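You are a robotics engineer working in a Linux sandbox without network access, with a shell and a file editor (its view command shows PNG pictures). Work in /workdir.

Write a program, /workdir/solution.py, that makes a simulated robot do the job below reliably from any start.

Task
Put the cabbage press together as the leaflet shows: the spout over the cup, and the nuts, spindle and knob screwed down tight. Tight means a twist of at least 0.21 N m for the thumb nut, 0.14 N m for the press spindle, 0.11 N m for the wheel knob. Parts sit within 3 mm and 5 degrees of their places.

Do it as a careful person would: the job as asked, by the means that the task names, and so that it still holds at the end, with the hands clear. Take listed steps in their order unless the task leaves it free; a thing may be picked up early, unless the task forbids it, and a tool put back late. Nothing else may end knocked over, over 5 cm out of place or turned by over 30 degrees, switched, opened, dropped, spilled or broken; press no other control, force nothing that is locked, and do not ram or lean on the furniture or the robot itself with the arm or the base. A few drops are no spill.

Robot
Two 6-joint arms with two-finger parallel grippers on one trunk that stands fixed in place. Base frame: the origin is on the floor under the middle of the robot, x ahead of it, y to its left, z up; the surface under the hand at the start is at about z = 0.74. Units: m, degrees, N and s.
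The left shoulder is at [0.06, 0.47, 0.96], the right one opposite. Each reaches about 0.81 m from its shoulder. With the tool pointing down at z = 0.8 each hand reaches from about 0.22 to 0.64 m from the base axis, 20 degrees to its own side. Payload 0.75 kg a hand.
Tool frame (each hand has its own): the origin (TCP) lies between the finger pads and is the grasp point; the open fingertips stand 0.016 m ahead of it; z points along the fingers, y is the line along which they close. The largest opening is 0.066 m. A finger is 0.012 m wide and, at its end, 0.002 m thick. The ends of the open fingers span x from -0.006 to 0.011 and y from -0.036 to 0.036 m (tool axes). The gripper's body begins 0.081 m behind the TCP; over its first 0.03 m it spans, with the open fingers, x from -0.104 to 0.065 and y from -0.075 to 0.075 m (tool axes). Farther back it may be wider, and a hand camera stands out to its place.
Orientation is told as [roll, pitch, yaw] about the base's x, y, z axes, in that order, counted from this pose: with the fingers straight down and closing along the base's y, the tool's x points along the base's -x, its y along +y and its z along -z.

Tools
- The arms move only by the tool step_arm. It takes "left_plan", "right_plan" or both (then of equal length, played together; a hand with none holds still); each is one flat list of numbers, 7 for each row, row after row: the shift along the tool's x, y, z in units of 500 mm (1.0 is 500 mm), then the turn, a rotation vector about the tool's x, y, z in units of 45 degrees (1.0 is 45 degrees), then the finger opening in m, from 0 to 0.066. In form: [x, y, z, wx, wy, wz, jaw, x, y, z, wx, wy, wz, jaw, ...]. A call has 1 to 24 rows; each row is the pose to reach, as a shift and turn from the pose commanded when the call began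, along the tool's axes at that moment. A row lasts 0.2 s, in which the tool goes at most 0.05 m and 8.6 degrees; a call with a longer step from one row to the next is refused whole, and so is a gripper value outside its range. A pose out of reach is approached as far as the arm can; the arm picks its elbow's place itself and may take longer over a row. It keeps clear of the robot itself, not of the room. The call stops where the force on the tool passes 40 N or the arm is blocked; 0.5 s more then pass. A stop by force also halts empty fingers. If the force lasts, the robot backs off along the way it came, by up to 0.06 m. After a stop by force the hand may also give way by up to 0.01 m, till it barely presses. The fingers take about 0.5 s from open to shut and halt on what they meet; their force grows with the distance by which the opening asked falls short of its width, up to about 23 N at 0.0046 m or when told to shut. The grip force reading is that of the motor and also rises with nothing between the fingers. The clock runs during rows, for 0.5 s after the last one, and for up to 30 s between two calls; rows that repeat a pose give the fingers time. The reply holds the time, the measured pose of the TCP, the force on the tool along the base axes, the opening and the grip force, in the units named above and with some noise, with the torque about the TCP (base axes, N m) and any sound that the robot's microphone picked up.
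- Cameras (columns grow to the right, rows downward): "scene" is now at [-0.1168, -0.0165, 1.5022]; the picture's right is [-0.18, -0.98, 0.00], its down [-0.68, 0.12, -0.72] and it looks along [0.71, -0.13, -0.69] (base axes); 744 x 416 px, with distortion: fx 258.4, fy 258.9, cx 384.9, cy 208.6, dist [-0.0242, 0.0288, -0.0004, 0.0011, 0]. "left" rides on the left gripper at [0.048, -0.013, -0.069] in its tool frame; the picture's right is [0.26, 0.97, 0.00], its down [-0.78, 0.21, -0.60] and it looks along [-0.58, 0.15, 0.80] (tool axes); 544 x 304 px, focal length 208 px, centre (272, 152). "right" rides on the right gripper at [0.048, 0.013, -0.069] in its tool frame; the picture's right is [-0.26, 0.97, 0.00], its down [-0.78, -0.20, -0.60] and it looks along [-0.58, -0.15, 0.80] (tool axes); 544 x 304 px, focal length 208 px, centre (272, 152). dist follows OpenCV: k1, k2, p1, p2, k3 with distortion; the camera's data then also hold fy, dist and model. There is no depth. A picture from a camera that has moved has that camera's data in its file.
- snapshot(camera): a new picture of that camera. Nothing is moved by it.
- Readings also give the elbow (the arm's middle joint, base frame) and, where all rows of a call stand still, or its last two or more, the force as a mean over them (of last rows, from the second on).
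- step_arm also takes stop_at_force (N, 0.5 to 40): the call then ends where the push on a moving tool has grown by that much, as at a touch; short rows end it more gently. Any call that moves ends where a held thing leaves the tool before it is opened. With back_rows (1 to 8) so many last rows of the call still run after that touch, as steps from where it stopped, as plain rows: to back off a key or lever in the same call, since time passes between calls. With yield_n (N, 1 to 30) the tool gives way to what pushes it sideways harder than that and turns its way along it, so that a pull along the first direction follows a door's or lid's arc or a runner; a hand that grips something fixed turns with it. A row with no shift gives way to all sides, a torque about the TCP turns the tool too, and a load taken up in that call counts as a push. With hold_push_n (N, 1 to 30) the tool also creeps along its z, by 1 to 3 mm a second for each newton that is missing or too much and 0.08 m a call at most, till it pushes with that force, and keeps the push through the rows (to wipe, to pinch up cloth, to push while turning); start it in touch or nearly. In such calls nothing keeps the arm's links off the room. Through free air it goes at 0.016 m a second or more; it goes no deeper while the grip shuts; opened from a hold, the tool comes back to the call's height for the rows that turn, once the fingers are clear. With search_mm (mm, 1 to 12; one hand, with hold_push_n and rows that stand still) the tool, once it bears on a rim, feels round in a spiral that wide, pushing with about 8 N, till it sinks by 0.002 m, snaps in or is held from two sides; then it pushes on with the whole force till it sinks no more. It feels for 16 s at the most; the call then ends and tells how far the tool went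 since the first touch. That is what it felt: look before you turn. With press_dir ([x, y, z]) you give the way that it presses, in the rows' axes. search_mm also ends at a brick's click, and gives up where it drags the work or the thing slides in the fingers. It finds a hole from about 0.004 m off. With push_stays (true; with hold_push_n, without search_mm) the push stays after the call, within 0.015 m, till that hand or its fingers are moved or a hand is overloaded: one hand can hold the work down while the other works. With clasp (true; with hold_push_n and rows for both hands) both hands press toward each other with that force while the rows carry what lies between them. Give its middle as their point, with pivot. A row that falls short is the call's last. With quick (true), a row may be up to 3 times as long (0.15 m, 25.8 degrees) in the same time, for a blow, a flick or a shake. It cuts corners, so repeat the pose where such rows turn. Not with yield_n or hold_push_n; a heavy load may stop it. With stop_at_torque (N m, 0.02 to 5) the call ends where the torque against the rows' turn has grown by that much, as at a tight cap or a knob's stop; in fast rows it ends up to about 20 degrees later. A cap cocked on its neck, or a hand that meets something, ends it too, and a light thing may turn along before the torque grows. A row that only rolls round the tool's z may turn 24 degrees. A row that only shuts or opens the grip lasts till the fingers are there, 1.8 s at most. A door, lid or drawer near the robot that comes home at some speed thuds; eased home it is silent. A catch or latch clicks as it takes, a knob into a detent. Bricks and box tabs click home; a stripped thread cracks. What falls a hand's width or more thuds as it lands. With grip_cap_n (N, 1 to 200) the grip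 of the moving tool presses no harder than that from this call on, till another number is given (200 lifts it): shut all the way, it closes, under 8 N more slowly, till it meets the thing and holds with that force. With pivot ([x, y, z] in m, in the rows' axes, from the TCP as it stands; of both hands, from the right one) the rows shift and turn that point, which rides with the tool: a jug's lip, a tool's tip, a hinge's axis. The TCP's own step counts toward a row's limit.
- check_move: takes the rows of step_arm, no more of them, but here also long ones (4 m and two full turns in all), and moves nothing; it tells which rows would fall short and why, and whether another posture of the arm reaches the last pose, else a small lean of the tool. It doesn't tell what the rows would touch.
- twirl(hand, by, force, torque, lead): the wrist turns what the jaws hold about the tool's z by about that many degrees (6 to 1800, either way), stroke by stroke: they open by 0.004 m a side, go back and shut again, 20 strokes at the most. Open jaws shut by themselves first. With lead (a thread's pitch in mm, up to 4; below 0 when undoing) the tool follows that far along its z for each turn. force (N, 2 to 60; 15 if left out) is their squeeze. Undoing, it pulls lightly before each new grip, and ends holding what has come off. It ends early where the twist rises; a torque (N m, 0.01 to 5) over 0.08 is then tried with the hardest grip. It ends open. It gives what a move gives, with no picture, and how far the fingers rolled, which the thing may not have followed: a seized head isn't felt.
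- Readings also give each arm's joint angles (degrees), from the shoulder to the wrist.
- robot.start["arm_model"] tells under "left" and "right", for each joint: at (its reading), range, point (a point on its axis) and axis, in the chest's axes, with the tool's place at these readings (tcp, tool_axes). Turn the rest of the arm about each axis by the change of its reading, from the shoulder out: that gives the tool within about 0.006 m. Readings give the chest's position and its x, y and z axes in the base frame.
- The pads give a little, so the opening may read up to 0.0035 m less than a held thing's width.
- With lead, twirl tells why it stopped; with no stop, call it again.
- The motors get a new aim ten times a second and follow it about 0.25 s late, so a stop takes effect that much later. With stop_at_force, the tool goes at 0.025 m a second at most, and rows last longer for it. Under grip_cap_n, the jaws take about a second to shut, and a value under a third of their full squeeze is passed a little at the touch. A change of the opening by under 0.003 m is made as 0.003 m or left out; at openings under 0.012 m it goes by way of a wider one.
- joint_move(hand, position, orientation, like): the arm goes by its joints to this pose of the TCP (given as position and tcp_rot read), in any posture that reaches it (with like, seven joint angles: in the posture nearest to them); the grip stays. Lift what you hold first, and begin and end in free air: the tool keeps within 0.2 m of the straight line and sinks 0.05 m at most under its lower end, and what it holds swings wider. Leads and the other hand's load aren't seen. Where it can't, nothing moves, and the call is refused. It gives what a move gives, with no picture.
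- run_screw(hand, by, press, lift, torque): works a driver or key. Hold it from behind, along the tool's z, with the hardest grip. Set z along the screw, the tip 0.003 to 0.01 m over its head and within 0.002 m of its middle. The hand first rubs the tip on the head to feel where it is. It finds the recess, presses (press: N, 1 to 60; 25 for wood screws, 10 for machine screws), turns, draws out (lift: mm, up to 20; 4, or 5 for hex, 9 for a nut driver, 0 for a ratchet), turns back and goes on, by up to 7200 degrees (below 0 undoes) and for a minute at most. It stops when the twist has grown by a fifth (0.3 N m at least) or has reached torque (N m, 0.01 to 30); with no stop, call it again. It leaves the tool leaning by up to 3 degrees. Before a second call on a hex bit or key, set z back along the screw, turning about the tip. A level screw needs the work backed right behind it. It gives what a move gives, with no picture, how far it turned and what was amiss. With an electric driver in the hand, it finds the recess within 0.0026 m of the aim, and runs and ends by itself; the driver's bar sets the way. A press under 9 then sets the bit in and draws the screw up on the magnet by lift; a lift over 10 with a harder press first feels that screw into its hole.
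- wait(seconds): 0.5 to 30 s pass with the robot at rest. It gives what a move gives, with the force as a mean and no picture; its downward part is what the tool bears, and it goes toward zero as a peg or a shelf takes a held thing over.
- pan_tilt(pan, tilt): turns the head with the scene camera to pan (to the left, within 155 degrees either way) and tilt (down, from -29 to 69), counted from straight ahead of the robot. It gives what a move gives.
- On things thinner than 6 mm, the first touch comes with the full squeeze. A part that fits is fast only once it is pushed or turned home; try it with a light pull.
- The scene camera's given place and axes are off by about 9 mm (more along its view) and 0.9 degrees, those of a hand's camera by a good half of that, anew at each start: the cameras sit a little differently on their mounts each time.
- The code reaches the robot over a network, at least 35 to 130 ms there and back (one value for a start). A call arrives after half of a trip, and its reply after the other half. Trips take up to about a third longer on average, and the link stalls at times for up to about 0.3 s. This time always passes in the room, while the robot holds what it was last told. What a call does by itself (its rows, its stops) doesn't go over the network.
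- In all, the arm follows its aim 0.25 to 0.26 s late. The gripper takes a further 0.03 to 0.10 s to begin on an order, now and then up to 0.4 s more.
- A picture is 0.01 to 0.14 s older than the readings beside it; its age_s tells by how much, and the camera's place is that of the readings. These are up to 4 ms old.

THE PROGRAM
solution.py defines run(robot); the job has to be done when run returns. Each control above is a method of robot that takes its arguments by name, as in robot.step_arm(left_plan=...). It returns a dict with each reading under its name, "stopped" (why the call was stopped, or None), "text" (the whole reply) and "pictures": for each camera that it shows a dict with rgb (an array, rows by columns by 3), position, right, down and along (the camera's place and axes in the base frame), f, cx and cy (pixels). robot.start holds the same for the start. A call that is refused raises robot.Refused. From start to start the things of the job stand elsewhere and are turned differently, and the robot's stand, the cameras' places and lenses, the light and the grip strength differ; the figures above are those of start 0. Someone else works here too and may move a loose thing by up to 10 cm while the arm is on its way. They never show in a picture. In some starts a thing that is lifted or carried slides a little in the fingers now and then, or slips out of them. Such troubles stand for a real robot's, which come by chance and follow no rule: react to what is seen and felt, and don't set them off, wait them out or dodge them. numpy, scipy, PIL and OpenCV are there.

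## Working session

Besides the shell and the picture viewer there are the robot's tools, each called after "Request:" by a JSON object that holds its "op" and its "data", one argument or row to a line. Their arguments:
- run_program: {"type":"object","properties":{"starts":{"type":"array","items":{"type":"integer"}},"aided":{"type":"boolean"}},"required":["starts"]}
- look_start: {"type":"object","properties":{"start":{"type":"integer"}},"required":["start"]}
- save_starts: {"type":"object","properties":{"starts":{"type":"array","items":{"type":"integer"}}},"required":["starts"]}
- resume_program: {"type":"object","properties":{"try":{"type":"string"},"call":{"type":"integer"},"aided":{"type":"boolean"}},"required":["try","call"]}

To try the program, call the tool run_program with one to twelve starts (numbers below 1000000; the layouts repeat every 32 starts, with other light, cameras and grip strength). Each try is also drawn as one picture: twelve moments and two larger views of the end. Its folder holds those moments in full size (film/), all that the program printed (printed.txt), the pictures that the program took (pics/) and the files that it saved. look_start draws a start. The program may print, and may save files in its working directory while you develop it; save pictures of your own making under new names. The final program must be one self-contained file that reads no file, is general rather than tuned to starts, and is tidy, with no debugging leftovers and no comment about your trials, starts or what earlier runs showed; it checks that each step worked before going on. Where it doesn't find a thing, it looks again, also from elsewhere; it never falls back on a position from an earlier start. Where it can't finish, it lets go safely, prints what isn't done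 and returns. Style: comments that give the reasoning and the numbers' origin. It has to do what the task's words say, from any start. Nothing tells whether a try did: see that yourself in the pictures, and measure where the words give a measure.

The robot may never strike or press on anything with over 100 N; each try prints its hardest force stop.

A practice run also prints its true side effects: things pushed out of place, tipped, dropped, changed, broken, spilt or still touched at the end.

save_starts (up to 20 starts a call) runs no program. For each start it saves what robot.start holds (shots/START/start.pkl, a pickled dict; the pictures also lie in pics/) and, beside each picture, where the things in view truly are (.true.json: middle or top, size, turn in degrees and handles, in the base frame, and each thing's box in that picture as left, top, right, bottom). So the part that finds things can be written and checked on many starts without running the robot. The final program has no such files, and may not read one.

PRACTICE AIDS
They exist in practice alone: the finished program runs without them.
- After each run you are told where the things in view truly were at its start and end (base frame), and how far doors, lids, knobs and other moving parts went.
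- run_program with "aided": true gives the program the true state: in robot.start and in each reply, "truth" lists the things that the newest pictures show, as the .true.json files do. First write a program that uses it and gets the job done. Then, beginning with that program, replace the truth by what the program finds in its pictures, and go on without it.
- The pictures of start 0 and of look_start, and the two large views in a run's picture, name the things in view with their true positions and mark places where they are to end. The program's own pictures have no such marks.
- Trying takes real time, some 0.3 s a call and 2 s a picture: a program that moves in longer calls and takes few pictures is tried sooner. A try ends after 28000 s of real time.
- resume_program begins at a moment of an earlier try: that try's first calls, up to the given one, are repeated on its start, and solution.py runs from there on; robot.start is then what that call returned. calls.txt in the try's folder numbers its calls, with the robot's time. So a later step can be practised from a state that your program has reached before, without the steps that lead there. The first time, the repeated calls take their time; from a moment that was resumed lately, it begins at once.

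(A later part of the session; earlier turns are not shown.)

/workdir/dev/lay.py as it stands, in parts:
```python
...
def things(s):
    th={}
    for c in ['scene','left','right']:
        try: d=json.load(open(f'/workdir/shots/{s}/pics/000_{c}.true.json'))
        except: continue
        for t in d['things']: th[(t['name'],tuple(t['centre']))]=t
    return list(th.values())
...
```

```bash
cd /workdir; cat src/h_arms.py dev/rec.py dev/t2.py dev/lay.py; cat solution.py
```

```text
from g2_plans import *

# ----------------------------------------------------------------------------
# Moving the arms. Poses are true poses; the joint offsets are taken out on the way to the robot.
# ----------------------------------------------------------------------------

# Friction holds each joint this far behind its command, at the least.
STICTION = np.array([0.17, 0.3, 0.25, 0.15, 0.1, 0.2]) * DEG
PARK = {hand: pose((0.29, side * 0.40, 1.06), FINGERS_DOWN) for hand, side in zip(HANDS, (1, -1))}


class Trouble(Exception):
    """A step did not work out."""


def lifted(hand, T, height, inward):
    """The joints for the pose raised to a height and drawn toward the shoulder, farther if reach asks for it."""
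    way = unit((SHOULDER[hand] - T[:3, 3]) * [1, 1, 0])
    trials = shifted(T, max(height - T[2, 3], 0) * EZ + np.outer(inward + np.arange(0, 0.1, 0.005), way))
    q, spare = joints_for(hand, trials)
    return np.clip(q[np.argmax(spare > 4 * MM)], JOINT_LOW, JOINT_HIGH)


def paced(hand, corners):
    """Postures for the rows along a joint path: rounded at its corners and slow at both ends."""
    fine = np.vstack([np.linspace(a, b, 60, endpoint=False) for a, b in zip(corners, corners[1:])] + [corners[-1:]])
    T = tool_at(hand, fine)
    shift = np.linalg.norm(np.diff(T[:, :3, 3], axis=0), axis=1)
    swing = np.arccos(np.clip((np.einsum('nij,nij->n', T[1:, :3, :3], T[:-1, :3, :3]) - 1) / 2, -1, 1))
    gone = np.r_[0, np.cumsum(shift)]
    stride = np.minimum(0.044, 0.014 + 0.4 * np.minimum(gone, gone[-1] - gone))[1:]
    clock = np.r_[0, np.cumsum(np.maximum(shift / stride, swing / (7.8 * DEG)) + 1e-9)]
    ticks = np.linspace(0, clock[-1], int(np.ceil(clock[-1])) + 1)
    q = np.stack([np.interp(ticks, clock, joint) for joint in fine.T], -1)
    q[1:-1] = (q[:-2] + 2 * q[1:-1] + q[2:]) / 4
    return q


class Arms:
    def __init__(self, robot, world):
        self.robot, self.world, self.reading = robot, world, robot.start
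        self.aim = {hand: read_pose(robot.start, hand) for hand in HANDS}      # as last commanded
        self.jaw = dict.fromkeys(HANDS, WIDE)

    def call(self, control, **arguments):
        self.reading = getattr(self.robot, control)(**arguments)
        self.world.update(self.reading)
        note_call(self, control, arguments)  #dev
        return self.reading

    def command_for(self, hand, T):
        """The reading that the tool has when it truly lies at T."""
        q = joints_for(hand, nudged(T, -self.world.slop[hand]))[0]
        return tool_at(hand, q - self.world.offsets[hand])

    def play(self, tracks, **options):
        """Command a list of poses for one hand or both; returns why it was stopped, or None."""
        for first in range(0, len(next(iter(tracks.values()))), 24):
            plans = {}
            for hand, track in tracks.items():
                steps = [inverse(self.aim[hand]) @ T for T in track[first:first + 24]]
                rows = [[*S[:3, 3] / 0.5, *turn_of(S) / (45 * DEG), self.jaw[hand]] for S in steps]
                plans[hand + '_plan'] = np.ravel(rows).tolist()
            reading = self.call('step_arm', **plans, **options)
            for hand, track in tracks.items():
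                self.aim[hand] = read_pose(reading, hand) if reading['stopped'] else track[first:first + 24][-1]
            if reading['stopped']:
                return reading['stopped']
        return None

    def line(self, hand, goal, stride=0.04, count=1, start=None):
        """Poses on the straight way from the commanded one to a goal."""
        start = self.aim[hand] if start is None else start
        step = step_between(start, goal)
        count = int(np.ceil(max(size(step[:3]) / stride, size(step[3:]) / (8 * DEG), count)))
        return [nudged(start, step * (k + 1) / count) for k in range(count)]

    def grip(self, hand, opening, **options):
        self.jaw[hand] = float(np.clip(opening, 0, WIDE))
        self.play({hand: [self.aim[hand]]}, **options)

    def load(self, hand):
        name = self.world.held(hand)
        return None if name is None else moved(self.world.poses[name], SKIN[kind_of(name)])

    def cloud(self, hand):
        return arm_cloud(hand, self.world.posture(hand), self.world.opening[hand], self.load(hand))

    def route(self, hand, goal, other):
        """Postures on a free way to the goal: direct if there is room, else over the top."""
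        room, here = Room(self.world, hand, other=other), self.world.at(hand)
        first, last = self.world.posture(hand), joints_for(hand, goal)[0]
        opening = max(self.world.opening[hand], self.jaw[hand])
        ways = [[first, last]] + [[first, lifted(hand, here, z, inward), lifted(hand, goal, z, inward), last]
                                  for inward in (0, 0.07, 0.15) for z in (0.84, 0.89, 0.94, 0.99, 1.04, 1.09, 1.14)]
        best = -np.inf, None
        for q in sorted((paced(hand, way) for way in ways), key=len):
            fine = np.stack([q[:-1], (q[:-1] + q[1:]) / 2], 1).reshape(-1, 6)
            fine = np.vstack([fine, q[-1:]])
            gaps, places = room.gaps(arm_cloud(hand, fine, opening, self.load(hand))), tool_at(hand, fine)[:, :3, 3]
            # Under way the arm cuts corners and wants 2 cm; near the ends it has what the ends have.
            wanted = np.min([np.full(len(fine), 0.02), *[gaps[k] - 2 * MM + 0.12 * np.linalg.norm(places - places[k], axis=1)
                                                        for k in (0, -1)]], 0)
            best = max(best, (float((gaps - wanted).min()), q), key=lambda pair: pair[0])
            if best[0] >= 0:
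                break
        return best

    def travel(self, hand, goal):
        """Go to a pose through free air; the other arm is parked first if it is in the way."""
        other = OTHER[hand]
        spare, q = self.route(hand, goal, self.cloud(other))
        if spare < 0 and goal is not PARK[hand] and self.route(hand, goal, None)[0] > spare and not self.busy(other):
            self.travel(other, PARK[other])
            spare, q = self.route(hand, goal, self.cloud(other))
        note('travel', hand, goal[:3, 3], 'spare', round(spare / MM, 1), 'rows', len(q))  #dev
        if spare < -8 * MM:
            raise Trouble(f'no free way for the {hand} arm')
        track = []
        for T in [*tool_at(hand, q[1:-1] - self.world.offsets[hand]), self.command_for(hand, goal)]:
            track += self.line(hand, T, 0.049, start=track[-1] if track else None)
        stopped = self.play({hand: track})
        if stopped:
            raise Trouble(f'the {hand} arm was stopped: {stopped}')

    def busy(self, hand):
        return False

    def glide(self, hand, goal, stride=0.012, **options):
        """Go straight to a near pose. The command keeps the lead that it has over the tool."""
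        step = step_between(tool_at(hand, self.world.joints[hand]), self.command_for(hand, goal))
        return self.play({hand: self.line(hand, nudged(self.aim[hand], step), stride)}, **options)

    def settle(self, hand, goal, point, across=0.6 * MM, upward=2 * MM, tries=6):
        """Work against the joints' friction till a point of the tool lies where the goal pose has it."""
        for attempt in range(tries + 1):
            tool, q = self.world.at(hand), self.world.joints[hand]
            miss, turned = carry(goal, point) - carry(tool, point), size(step_between(tool, goal)[3:])
            rough = abs(miss[2]) > upward or size(miss[:2]) > 3 * MM or turned > 1.5 * DEG
            note('   settle', hand, (miss / MM).round(1), round(turned / DEG, 1))  #dev
            if attempt == tries or not rough and size(miss[:2]) < across:
                return miss
            if rough:
                change = joints_for(hand, self.command_for(hand, goal))[0] - q
            else:                        # waist and wrist pitch stick least, so they do the last millimetres
                J = (passed_on(tool, pose(carry(tool, point))) @ jacobian(hand, q))[:2] * [1, 0, 0, 0, 1, 0]
                change = J.T @ np.linalg.solve(J @ J.T + 0.03 ** 2 * np.eye(2), miss[:2])
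            lead, way = joints_for(hand, self.aim[hand])[0] - q, np.sign(change)
            lead = np.where(np.abs(change) > 0.3 * STICTION, way * np.maximum(way * lead, STICTION), lead)
            if self.play({hand: self.line(hand, tool_at(hand, q + change + lead), 0.012)}):
                raise Trouble(f'the {hand} hand met something')
import sys; sys.path[:0]=['/workdir/dev','/workdir/src']
import pickle,copy,time,os,numpy as np
np.set_printoptions(precision=3,suppress=True,linewidth=200)
_f=None; S=dict(n=0,t=0.,stdout=not os.getcwd().startswith('/workdir/runs'),quiet=False)
def note(*a):
    global _f
    if S['quiet']: return
    if S['stdout']: return print(*a)
    if _f is None: _f=open('log.txt','a')
    print(*a,file=_f,flush=True)
log=note
def note_call(arms,control,args):
    r=arms.reading; S['n']+=1; S['t']=r.get('time_s',0); hs=[h for h in('left','right') if h+'_plan' in args or args.get('hand')==h]
    o={k:v for k,v in args.items() if not k.endswith('_plan')}
    s=' '.join(f"{h[0].upper()} n={len(args.get(h+'_plan',[]))//7} p={(arms.world.at(h)[:3,3]*1000).round(1)} F={r[h+'_ft_force']} w={r[h+'_gripper_width']*1000:.1f}/{r[h+'_gripper_force']}" for h in hs)
    extra=[l for l in r['text'].split('\n') if not l.startswith(('time_s','left_','right_','chest','head','left joints','right joints'))]
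    note(f"      #{S['n']} t={S['t']} {control if control!='step_arm' else ''} {s} {o or ''} {'STOP '+r['stopped'] if r['stopped'] else ''} {' | '.join(extra)}")
def note_picture(world,camera,shot):
    S['n']+=1
    if not S['stdout']:
        w=copy.copy(world); w.cov=w.cov.astype(np.float32); os.makedirs('w',exist_ok=True)
        pickle.dump((w,camera,{k:v for k,v in shot.items() if k!='rgb'}),open(f"w/{S['n']}.pkl",'wb'))
    note(f"      #{S['n']} picture {camera}")
def checkpoint(job,label):
    note(f"==== {label} after call {S['n']} t={S['t']} cpu={time.process_time():.0f}")
    if not S['stdout']:
        r=job.robot; job.robot=None; pickle.dump((job,S['n']),open(f"ck{S['n']}.pkl",'wb')); job.robot=r
import sys; sys.path[:0]=['/workdir/dev','/workdir/src']
from f_sight import *
from proto import balance,drawe,mont,up
import geo,pickle,time
NAMES={'press base':'base','juice cup':'cup','juice pan':'pan','slatted press basket':'basket','press plunger':'plunger','column sleeve':'sleeve','cross beam':'beam','hand wheel':'wheel','thumb nut':'nut','wheel knob':'knob','peg board':'board','press spindle':'spindle'}
def tpose(t):
    n=t['name']; x,y,z=t['centre']; a=t['yaw']*DEG
    if n=='press base': return standing(x,y,a+np.pi/2)@pose((0.026,0,0))
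    if n=='juice pan': return standing(x,y,a)@pose((0,0.0095,0))@pose(axes=turn(-np.pi/2*EZ))
    return standing(x,y,a,t['foot_top_z'][0])
def fill(w,truths,sd=3):
    for t in truths:
        n=NAMES.get(t['name'])
        if n in(None,'spindle'): continue
        if n in('nut','sleeve'): n+=' 2' if n+' 1' in w.poses else ' 1'
        w.add(n,tpose(t),doubt(np.array([sd,sd,.2]),np.array([.1,.1,sd/2])))
if __name__=='__main__':
  run=sys.argv[1]; L=pickle.load(open(f'runs/{run}/log.pkl','rb')); st=pickle.load(open(f"shots/{int(run.split('start')[1])%32}/start.pkl",'rb'))
  w=World(st); fill(w,geo.truths(run)); t0=time.time()
  for k,(what,r,c) in enumerate(L):
    if 'left_position' in r: w.update(r)
    if what[0]=='snap' and what[1]!='scene' and what[2]!='leaflet':
        p=r['pictures'][what[1]]; pic=Picture(p,balance(p)); o=''
        for n in ['base']+[n for n in w.parts() if n!='base']:
            f=Fit(w,what[1]+' camera',pic,n).run()
            if f.count:
                o+=f' {n[:4]} {f.quality:.2f}/{f.surprise:.0f}'
                if f.quality>0.35: f.absorb()
        if k%8==0 or k<12: print(k,what[1],o)
  print(time.time()-t0)
  for h in HANDS: print(h,(w.offsets[h]/DEG).round(1),(np.sqrt(np.diag(w.cov)[w.rows[h+' offsets']])/DEG).round(2),w.poses[h+' camera'][:3,3]/MM,np.sqrt(np.diag(w.cov)[w.rows[h+' camera']])[:3]/MM)
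  w2=World(st); fill(w2,geo.truths(run))
  for n in w.parts(): print(n,(step_between(w2.at(n),w.at(n))/([MM]*3+[DEG]*3))[[0,1,5]].round(1),end='; ')
def merged(*lists):
    out={}
    for l in lists:
        for t in l:
            if t['name'] in NAMES and not any(u['name']==t['name'] and size(np.subtract(u['centre'],t['centre']))<0.01 for u in out.values()): out[len(out)]=t
    out=list(out.values())
    if not any(t['name']=='peg board' for t in out):
        sl=sorted([t for t in out if t['name']=='column sleeve'],key=lambda t:t['centre'][1]); a=sl[0]['yaw']*DEG
        out.append(dict(name='peg board',centre=np.array(sl[0]['centre'])+0.005*np.array([np.cos(a),np.sin(a),0]),yaw=sl[0]['yaw'],foot_top_z=[0.74]))
    return out
import json,numpy as np,cv2,sys
def things(s):
    th={}
    for c in ['scene','left','right']:
        try: d=json.load(open(f'/workdir/shots/{s}/pics/000_{c}.true.json'))
        except: continue
        for t in d['things']: th[(t['name'],tuple(t['centre']))]=t
    return list(th.values())
if __name__=='__main__':
    S=330; W=int(1.0*S);H=int(0.62*S); M=np.full((H*7,W*5,3),255,np.uint8)
    col={'juice cup':(200,200,0),'juice pan':(120,120,120),'slatted press basket':(40,100,160),'press plunger':(80,160,220),'column sleeve':(0,0,0),'cross beam':(0,140,0),'hand wheel':(0,0,220),'thumb nut':(0,190,230),'press spindle':(255,0,255),'wheel knob':(0,0,0),'press base':(0,140,0),'peg board':(80,160,220),'press leaflet':(255,150,150)}
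    for s in range(32):
        im=M[s//5*H:s//5*H+H,s%5*W:s%5*W+W]; P=lambda x,y:(int((0.6-y)*S),int((0.82-x)*S))
        for sy in(.47,-.47): cv2.circle(im,P(.06,sy),int(.6*S),(255,200,150),1)
        for t in things(s):
            n=t['name']; x,y,z=t['centre']; a=np.radians(t['yaw']); u=np.array([np.cos(a),np.sin(a)]); v=u[::-1]*[-1,1]; c=np.array([x,y]); w,d,h=t['size']
            if n in('cross beam','press base','peg board','press leaflet'): cv2.polylines(im,[np.array([P(*(c+i*u*w/2+j*v*d/2)) for i,j in((1,1),(1,-1),(-1,-1),(-1,1))])],True,col[n],1)
            else: cv2.circle(im,P(x,y),int(w/2*S),col.get(n,(220,220,220)),-1 if w<.05 else 2)
        cv2.putText(im,str(s),(3,14),0,.5,(0,0,0)); cv2.rectangle(im,(0,0),(W-1,H-1),(0,0,0),1)
    cv2.imwrite('/workdir/v/a.png',M)
import sys; sys.path.insert(0,'/workdir/dev')
from rec import *
from h_arms import *
from t2 import fill,balance,merged
def run(robot):
    w=World(robot.start); a=Arms(robot,w)
    def go(h,T):
        assert joints_for(h,T)[1]>0,(h,joints_for(h,T))
        r=a.play({h:a.line(h,a.command_for(h,T))}); log(h,r,step_between(T,w.at(h))/([MM]*3+[DEG]*3))
    home={'left':pose([0.3,0.4,1.05],aimed(0,0)),'right':pose([0.3,-0.4,1.05],aimed(0,0))}
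    for h in HANDS: go(h,home[h])
    log(a.reading['text'])
    a.call('pan_tilt',pan=0,tilt=50); r=robot.snapshot(camera='scene'); fill(w,merged(r['truth'],robot.start['truth']))
    t=w.at('base')[:3,3]+[-0.03,0,0.02]; out=[]
    def look(h,t,dist,R,names=True,off=0.36):
        m=w.poses[h+' camera'][:3,3]; d=R@np.array([-np.sin(off),-m[1]*5,np.cos(off)])
        go(h,pose(t-dist*d-R@m,R)); p=robot.snapshot(camera=h)['pictures'][h]; pic=Picture(p,balance(p))
        if names:
            for n in ['base']+[n for n in w.parts() if n!='base']:
                f=Fit(w,h+' camera',pic,n).run()
                if f.quality>0.4: f.absorb()
        out.append((h,p,copy.deepcopy(w)))
    for h in HANDS:
        for da,ti,ro in ((0,25,0),(25,35,-60),(-25,35,60),(0,15,100),(0,15,0),(0,15,-100),(0,40,0)):
            try: look(h,t,0.3,aimed(heading_to(h,t)+da*DEG,ti*DEG,ro*DEG))
            except AssertionError as e: log('skip',e)
        go(h,home[h])
    c=np.array([0.42,0.0,0.96])
    for ro in (0,45,90,135,160,90,0,-45,-90,-135,-160):
        T=pose(c,aimed(-53*DEG,35*DEG,ro*DEG)); go('left',T)
        look('right',c-0.03*T[:3,2],0.235,aimed(48*DEG,35*DEG,0),False,0.3)
    pickle.dump(out,open('out.pkl','wb'))
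```

View /workdir/start0/pics/000_scene.png

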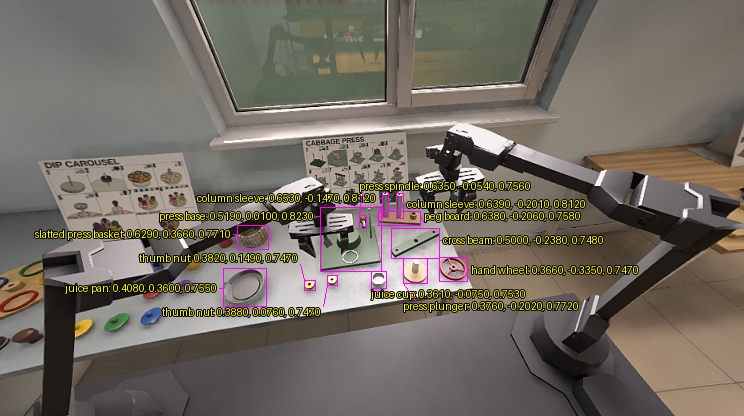

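```bash
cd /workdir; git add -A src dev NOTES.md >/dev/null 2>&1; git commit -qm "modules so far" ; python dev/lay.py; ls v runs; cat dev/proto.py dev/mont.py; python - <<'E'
import sys; sys.path.insert(0,'dev')
from lay import *
for t in things(15): print(t)
E
```

```text
runs:
002_start1
004_start4
006_start7
007_start12
008_start6
009_start2
009_start33
009_start39
010_start0
011_start14
012_start14
013_start14

v:
a.png
b.png
c.png
import sys; sys.path[:0]=['/workdir/dev','/workdir/src']
from a_geometry import *
import pickle
from mont import *
np.set_printoptions(precision=3,suppress=True,linewidth=170)
def campose(p):
    M=np.array([p['right'],p['down'],p['along']]).T; U,_,V=np.linalg.svd(M)
    return pose(p['position'],U@V)
def proj(T,p,P):
    Q=carry(inverse(T),P); return Q[:,:2]/Q[:,2:]*p['f']+[p['cx']-0.5,p['cy']-0.5]
def pnp(p,P,uv):
    K=np.array([[p['f'],0,p['cx']-.5],[0,p['f'],p['cy']-.5],[0,0,1]]); T=inverse(campose(p))
    ok,r,t=cv2.solvePnP(np.array(P,float),np.array(uv,float),K,None,turn_of(T).reshape(3,1).copy(),T[:3,3].reshape(3,1).copy(),True)
    return inverse(pose(t.ravel(),turn(r.ravel())))
def draw(p,T,things,s=3,col=(255,0,255)):
    im=up(p['rgb'],s)
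    for solids,F in things:
        for so in solids:
            G=F@so.frame; eye=carry(inverse(G),T[:3,3])
            for P,t in so.outline(eye,0.004):
                W=carry(G,P); W=W[carry(inverse(T),W)[:,2]>0.01]
                for u in proj(T,p,W): cv2.circle(im,tuple(((u+0.5)*s-0.5).round().astype(int)),1,col,-1)
    return im
from c_pictures import *
RNG=np.random.default_rng(0)
def placed(things): return [(s,F@s.frame) for solids,F in things for s in solids]
def fingermask(pic):
    return cv2.dilate((cv2.GaussianBlur(pic.rgb,(0,0),1.5).max(2)<0.2).astype(np.uint8),np.ones((7,7)))
def balance(shot):
    a=shot['rgb'].reshape(-1,3).astype(float); l=a.mean(1); t=tint_of(a/255)
    m=(l>np.percentile(l,55))&(l<245)&(np.linalg.norm(t-np.median(t[l>np.percentile(l,55)],0),axis=1)<0.03)
    c=np.median(a[m],0); return c.mean()/c
def rows(e,T,spread):
    d,w=e.measure(spread); J=np.einsum('ei,eij->ej',e.normal,e.motion(T,T[:3,3]))
    w=w/(1+(d/(0.6*spread))**2)**2
    return J,d,w
def fitcam(pic,T,things,cov=None,others=()):
    own=placed(things)
    if cov is not None:
        for c in (cov,cov/10):
            e=Edges(pic,T,own,others,8); T=nudged(T,-sweep(e,e.motion(T,T[:3,3]),c,RNG))
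    for spread in (3,2,2,1.2,1.2,1,1):
        e=Edges(pic,T,own,others,3); J,d,w=rows(e,T,spread)
        H=J.T@(J*w[:,None])+np.diag([1e4]*3+[100]*3)
        T=nudged(T,-np.linalg.solve(H,J.T@(w*d)))
    return T,e,d,w
def drawe(shot,e,d,w,s=3,im=None):
    if im is None: im=up(shot['rgb'],s)
    for u,n,dd,ww in zip(e.at,e.normal,d,w):
        cv2.circle(im,tuple(((u+0.5)*s-0.5).round().astype(int)),1,(255,0,255) if ww>0.3 else (0,128,255),-1)
    return im
COV=np.diag([0.006**2]*3+[(3*DEG)**2]*3)
import sys,pickle,cv2,numpy as np
def snaps(run):
    L=pickle.load(open(f'/workdir/runs/{run}/log.pkl','rb'))
    return [(w,r['pictures'][w[1]],r) for w,r,c in L if w[0]=='snap']
def mont(ims,cols,out='/workdir/v/a.png'):
    h=max(i.shape[0] for i in ims); w=max(i.shape[1] for i in ims)
    rows=(len(ims)+cols-1)//cols
    M=np.zeros((rows*h,cols*w,3),np.uint8)
    for k,i in enumerate(ims): M[k//cols*h:k//cols*h+i.shape[0],k%cols*w:k%cols*w+i.shape[1]]=i
    cv2.imwrite(out,M[...,::-1])
def up(i,s): return cv2.resize(np.ascontiguousarray(i),None,fx=s,fy=s,interpolation=cv2.INTER_CUBIC)
{'name': 'juice cup', 'centre': [0.298, 0.052, 0.753], 'size': [0.047, 0.047, 0.026], 'yaw': 64.0, 'tilt': 0, 'foot_top_z': [0.74, 0.766]}
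{'name': 'juice pan', 'centre': [0.393, 0.332, 0.755], 'size': [0.12, 0.139, 0.03], 'yaw': 91.0, 'tilt': 0, 'foot_top_z': [0.74, 0.77]}
{'name': 'slatted press basket', 'centre': [0.543, 0.364, 0.771], 'size': [0.099, 0.099, 0.062], 'yaw': 18.0, 'tilt': 0, 'foot_top_z': [0.74, 0.802]}
{'name': 'press plunger', 'centre': [0.367, -0.109, 0.772], 'size': [0.084, 0.084, 0.065], 'yaw': -85.0, 'tilt': 0, 'foot_top_z': [0.74, 0.805], 'box': [272, 27, 331, 90]}
{'name': 'column sleeve', 'centre': [0.57, -0.115, 0.812], 'size': [0.02, 0.02, 0.121], 'yaw': -90.0, 'tilt': 0, 'foot_top_z': [0.752, 0.873], 'box': [305, 163, 327, 223]}
{'name': 'column sleeve', 'centre': [0.57, -0.17, 0.812], 'size': [0.02, 0.02, 0.121], 'yaw': -90.0, 'tilt': 0, 'foot_top_z': [0.752, 0.873], 'box': [279, 167, 292, 226]}
{'name': 'cross beam', 'centre': [0.46, -0.185, 0.748], 'size': [0.206, 0.032, 0.016], 'yaw': -90.0, 'tilt': 0, 'foot_top_z': [0.74, 0.756], 'box': [205, 105, 325, 144]}
{'name': 'hand wheel', 'centre': [0.37, -0.269, 0.747], 'size': [0.092, 0.092, 0.014], 'yaw': -9.0, 'tilt': 0, 'foot_top_z': [0.74, 0.754], 'box': [167, 52, 229, 112]}
{'name': 'thumb nut', 'centre': [0.281, -0.145, 0.747], 'size': [0.029, 0.028, 0.015], 'yaw': 47.0, 'tilt': 0, 'foot_top_z': [0.74, 0.755], 'box': [252, 0, 275, 9]}
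{'name': 'thumb nut', 'centre': [0.515, 0.239, 0.747], 'size': [0.029, 0.028, 0.015], 'yaw': 102.0, 'tilt': 0, 'foot_top_z': [0.74, 0.755]}
{'name': 'press spindle', 'centre': [0.512, -0.078, 0.754], 'size': [0.028, 0.028, 0.082], 'yaw': -133.0, 'tilt': 90, 'foot_top_z': [0.74, 0.768], 'box': [308, 128, 346, 152]}
{'name': 'wheel knob', 'centre': [0.626, 0.269, 0.751], 'size': [0.026, 0.025, 0.023], 'yaw': 97.0, 'tilt': 0, 'foot_top_z': [0.74, 0.763]}
{'name': 'press base', 'centre': [0.469, 0.06, 0.823], 'size': [0.21, 0.172, 0.167], 'yaw': -90.0, 'tilt': 0, 'foot_top_z': [0.74, 0.907], 'box': [345, 30, 515, 201]}
{'name': 'peg board', 'centre': [0.57, -0.175, 0.758], 'size': [0.17, 0.06, 0.036], 'yaw': -90.0, 'tilt': 0, 'foot_top_z': [0.74, 0.776], 'box': [237, 150, 323, 188]}bash: git: command not found
```

View /workdir/v/a.png

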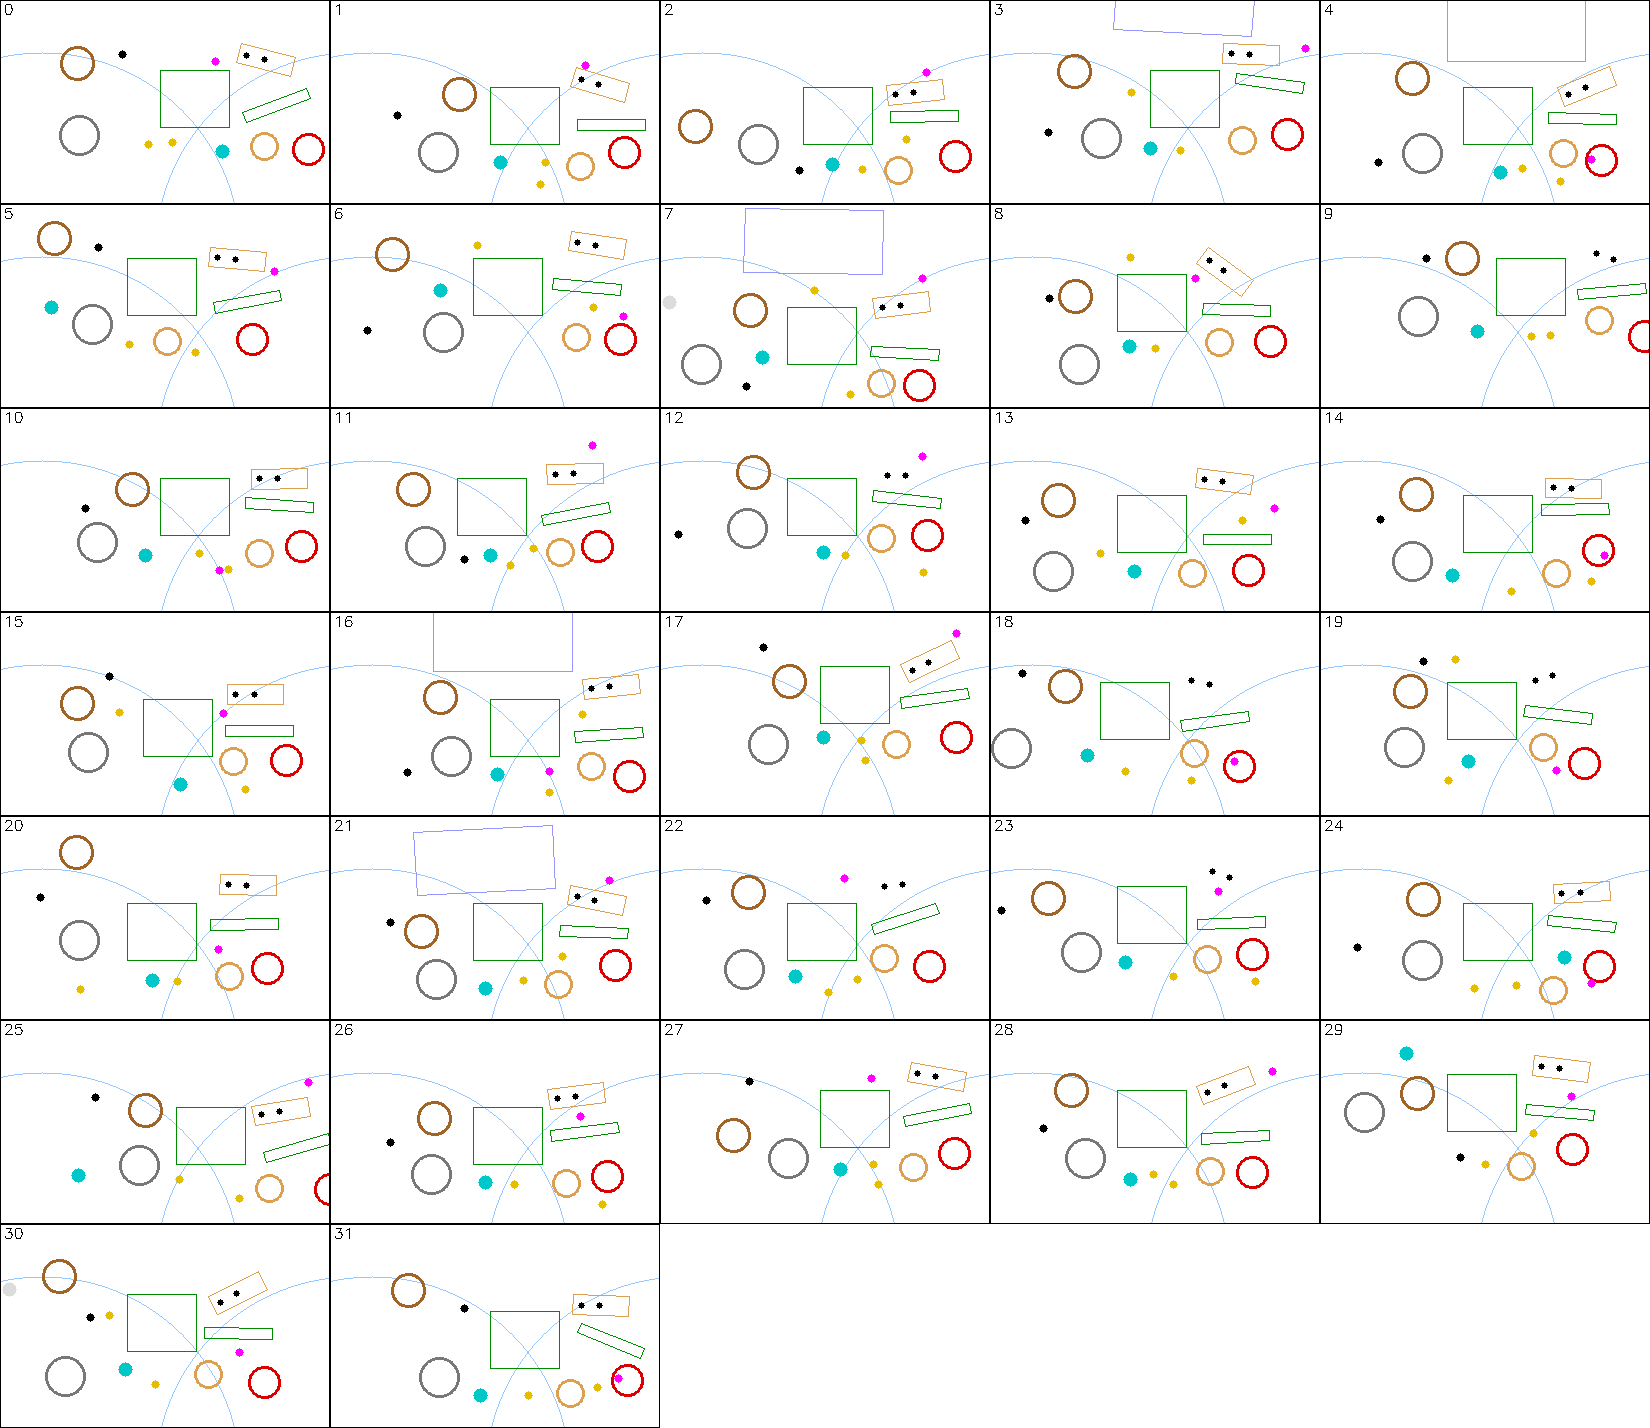

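```bash
cd /workdir; ls -a . pics shots | head -80; python - <<'E'
import sys; sys.path.insert(0,'dev')
from lay import *
for s in range(32):
    T=things(s); b=[t for t in T if t['name']=='press base'][0]; sp=[t for t in T if t['name']=='press spindle']
    x,y=b['centre'][:2]; x+=.026
    print(s,round(x,3),y,b['yaw'],'dL',round(np.hypot(x-.06,y-.47),3),'dLrodR',round(np.hypot(x-.06,y-.085-.47),3),'dR rodR',round(np.hypot(x-.06,y-.085+.47),3),[(t['centre'],t['yaw'],t['tilt']) for t in sp],len(T))
E
```

```text
.:
.
..
.gitignore
crop.py
dev
geo.pkl
kin0.py
lst.py
mounts.pkl
pics
runs
shots
solution.py
src
start0
v
views.pkl

pics:
.
..

shots:
.
..
0
1
10
1000
11
12
13
14
15
16
17
18
19
2
20
21
22
23
24
25
26
27
28
29
3
30
31
32
33
36
4
49
5
56
6
7
8
9
0 0.545 0.01 -90.0 dL 0.668 dLrodR 0.73 dR rodR 0.625 [([0.635, -0.054, 0.756], -15.0, 99)] 14
1 0.495 0.01 -90.0 dL 0.633 dLrodR 0.697 dR rodR 0.588 [([0.623, -0.173, 0.753], 24.0, 80)] 14
2 0.495 0.06 -90.0 dL 0.598 dLrodR 0.659 dR rodR 0.622 [([0.599, -0.207, 0.753], -100.0, 80)] 14
3 0.545 0.01 -90.0 dL 0.668 dLrodR 0.73 dR rodR 0.625 [([0.674, -0.355, 0.754], 29.0, 90)] 15
4 0.495 0.06 -90.0 dL 0.598 dLrodR 0.659 dR rodR 0.622 [([0.338, -0.222, 0.759], 123.0, 90)] 15
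5 0.595 0.11 -90.0 dL 0.645 dLrodR 0.696 dR rodR 0.729 [([0.616, -0.232, 0.753], -172.0, 80)] 14
6 0.595 0.06 -90.0 dL 0.674 dLrodR 0.729 dR rodR 0.696 [([0.478, -0.29, 0.753], -15.0, 80)] 14
7 0.445 0.11 -90.0 dL 0.527 dLrodR 0.588 dR rodR 0.627 [([0.593, -0.195, 0.753], 23.0, 80)] 16
8 0.545 0.11 -90.0 dL 0.604 dLrodR 0.658 dR rodR 0.693 [([0.595, -0.023, 0.754], 112.0, 80)] 14
9 0.595 -0.04 -90.0 dL 0.739 dLrodR 0.8 dR rodR 0.637 [([0.649, -0.414, 0.754], -68.0, 90)] 13
10 0.545 0.01 -90.0 dL 0.668 dLrodR 0.73 dR rodR 0.625 [([0.327, -0.064, 0.754], 98.0, 90)] 14
11 0.545 0.11 -90.0 dL 0.604 dLrodR 0.658 dR rodR 0.693 [([0.707, -0.194, 0.754], -110.0, 90)] 14
12 0.545 0.11 -90.0 dL 0.604 dLrodR 0.658 dR rodR 0.693 [([0.672, -0.194, 0.756], 8.0, 97)] 13
13 0.495 0.11 -90.0 dL 0.565 dLrodR 0.622 dR rodR 0.659 [([0.515, -0.261, 0.754], -104.0, 90)] 14
14 0.495 0.06 -90.0 dL 0.598 dLrodR 0.659 dR rodR 0.622 [([0.372, -0.263, 0.761], 30.0, 80)] 14
15 0.495 0.06 -90.0 dL 0.598 dLrodR 0.659 dR rodR 0.622 [([0.512, -0.078, 0.754], -133.0, 90)] 14
16 0.495 0.01 -90.0 dL 0.633 dLrodR 0.697 dR rodR 0.588 [([0.337, -0.065, 0.753], 163.0, 80)] 15
17 0.595 0.01 -90.0 dL 0.706 dLrodR 0.764 dR rodR 0.665 [([0.755, -0.297, 0.753], -55.0, 80)] 14
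18 0.545 0.16 -90.0 dL 0.576 dLrodR 0.625 dR rodR 0.73 [([0.366, -0.142, 0.758], 11.0, 94)] 16
19 0.545 0.11 -90.0 dL 0.604 dLrodR 0.658 dR rodR 0.693 [([0.339, -0.117, 0.754], 112.0, 90)] 13
20 0.495 0.11 -90.0 dL 0.565 dLrodR 0.622 dR rodR 0.659 [([0.414, -0.062, 0.754], -86.0, 90)] 14
21 0.495 0.06 -90.0 dL 0.598 dLrodR 0.659 dR rodR 0.622 [([0.625, -0.247, 0.754], 119.0, 90)] 15
22 0.495 0.11 -90.0 dL 0.565 dLrodR 0.622 dR rodR 0.659 [([0.631, 0.042, 0.754], 156.0, 90)] 13
23 0.545 0.11 -90.0 dL 0.604 dLrodR 0.658 dR rodR 0.693 [([0.59, -0.092, 0.753], -166.0, 80)] 13
24 0.495 0.06 -90.0 dL 0.598 dLrodR 0.659 dR rodR 0.622 [([0.311, -0.222, 0.781], 6.0, 0)] 14
25 0.495 -0.04 -90.0 dL 0.67 dLrodR 0.737 dR rodR 0.555 [([0.631, -0.335, 0.754], 73.0, 90)] 14
26 0.495 0.06 -90.0 dL 0.598 dLrodR 0.659 dR rodR 0.622 [([0.529, -0.159, 0.76], 13.0, 95)] 14
27 0.545 0.01 -90.0 dL 0.668 dLrodR 0.73 dR rodR 0.625 [([0.643, -0.041, 0.754], -86.0, 90)] 14
28 0.545 0.11 -90.0 dL 0.604 dLrodR 0.658 dR rodR 0.693 [([0.664, -0.256, 0.754], -155.0, 90)] 14
29 0.595 0.11 -90.0 dL 0.645 dLrodR 0.696 dR rodR 0.729 [([0.589, -0.161, 0.753], -153.0, 80)] 14
30 0.545 0.11 -90.0 dL 0.604 dLrodR 0.658 dR rodR 0.693 [([0.432, -0.125, 0.754], -144.0, 80)] 16
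31 0.495 0.01 -90.0 dL 0.633 dLrodR 0.697 dR rodR 0.588 [([0.353, -0.275, 0.759], 44.0, 90)] 14
```

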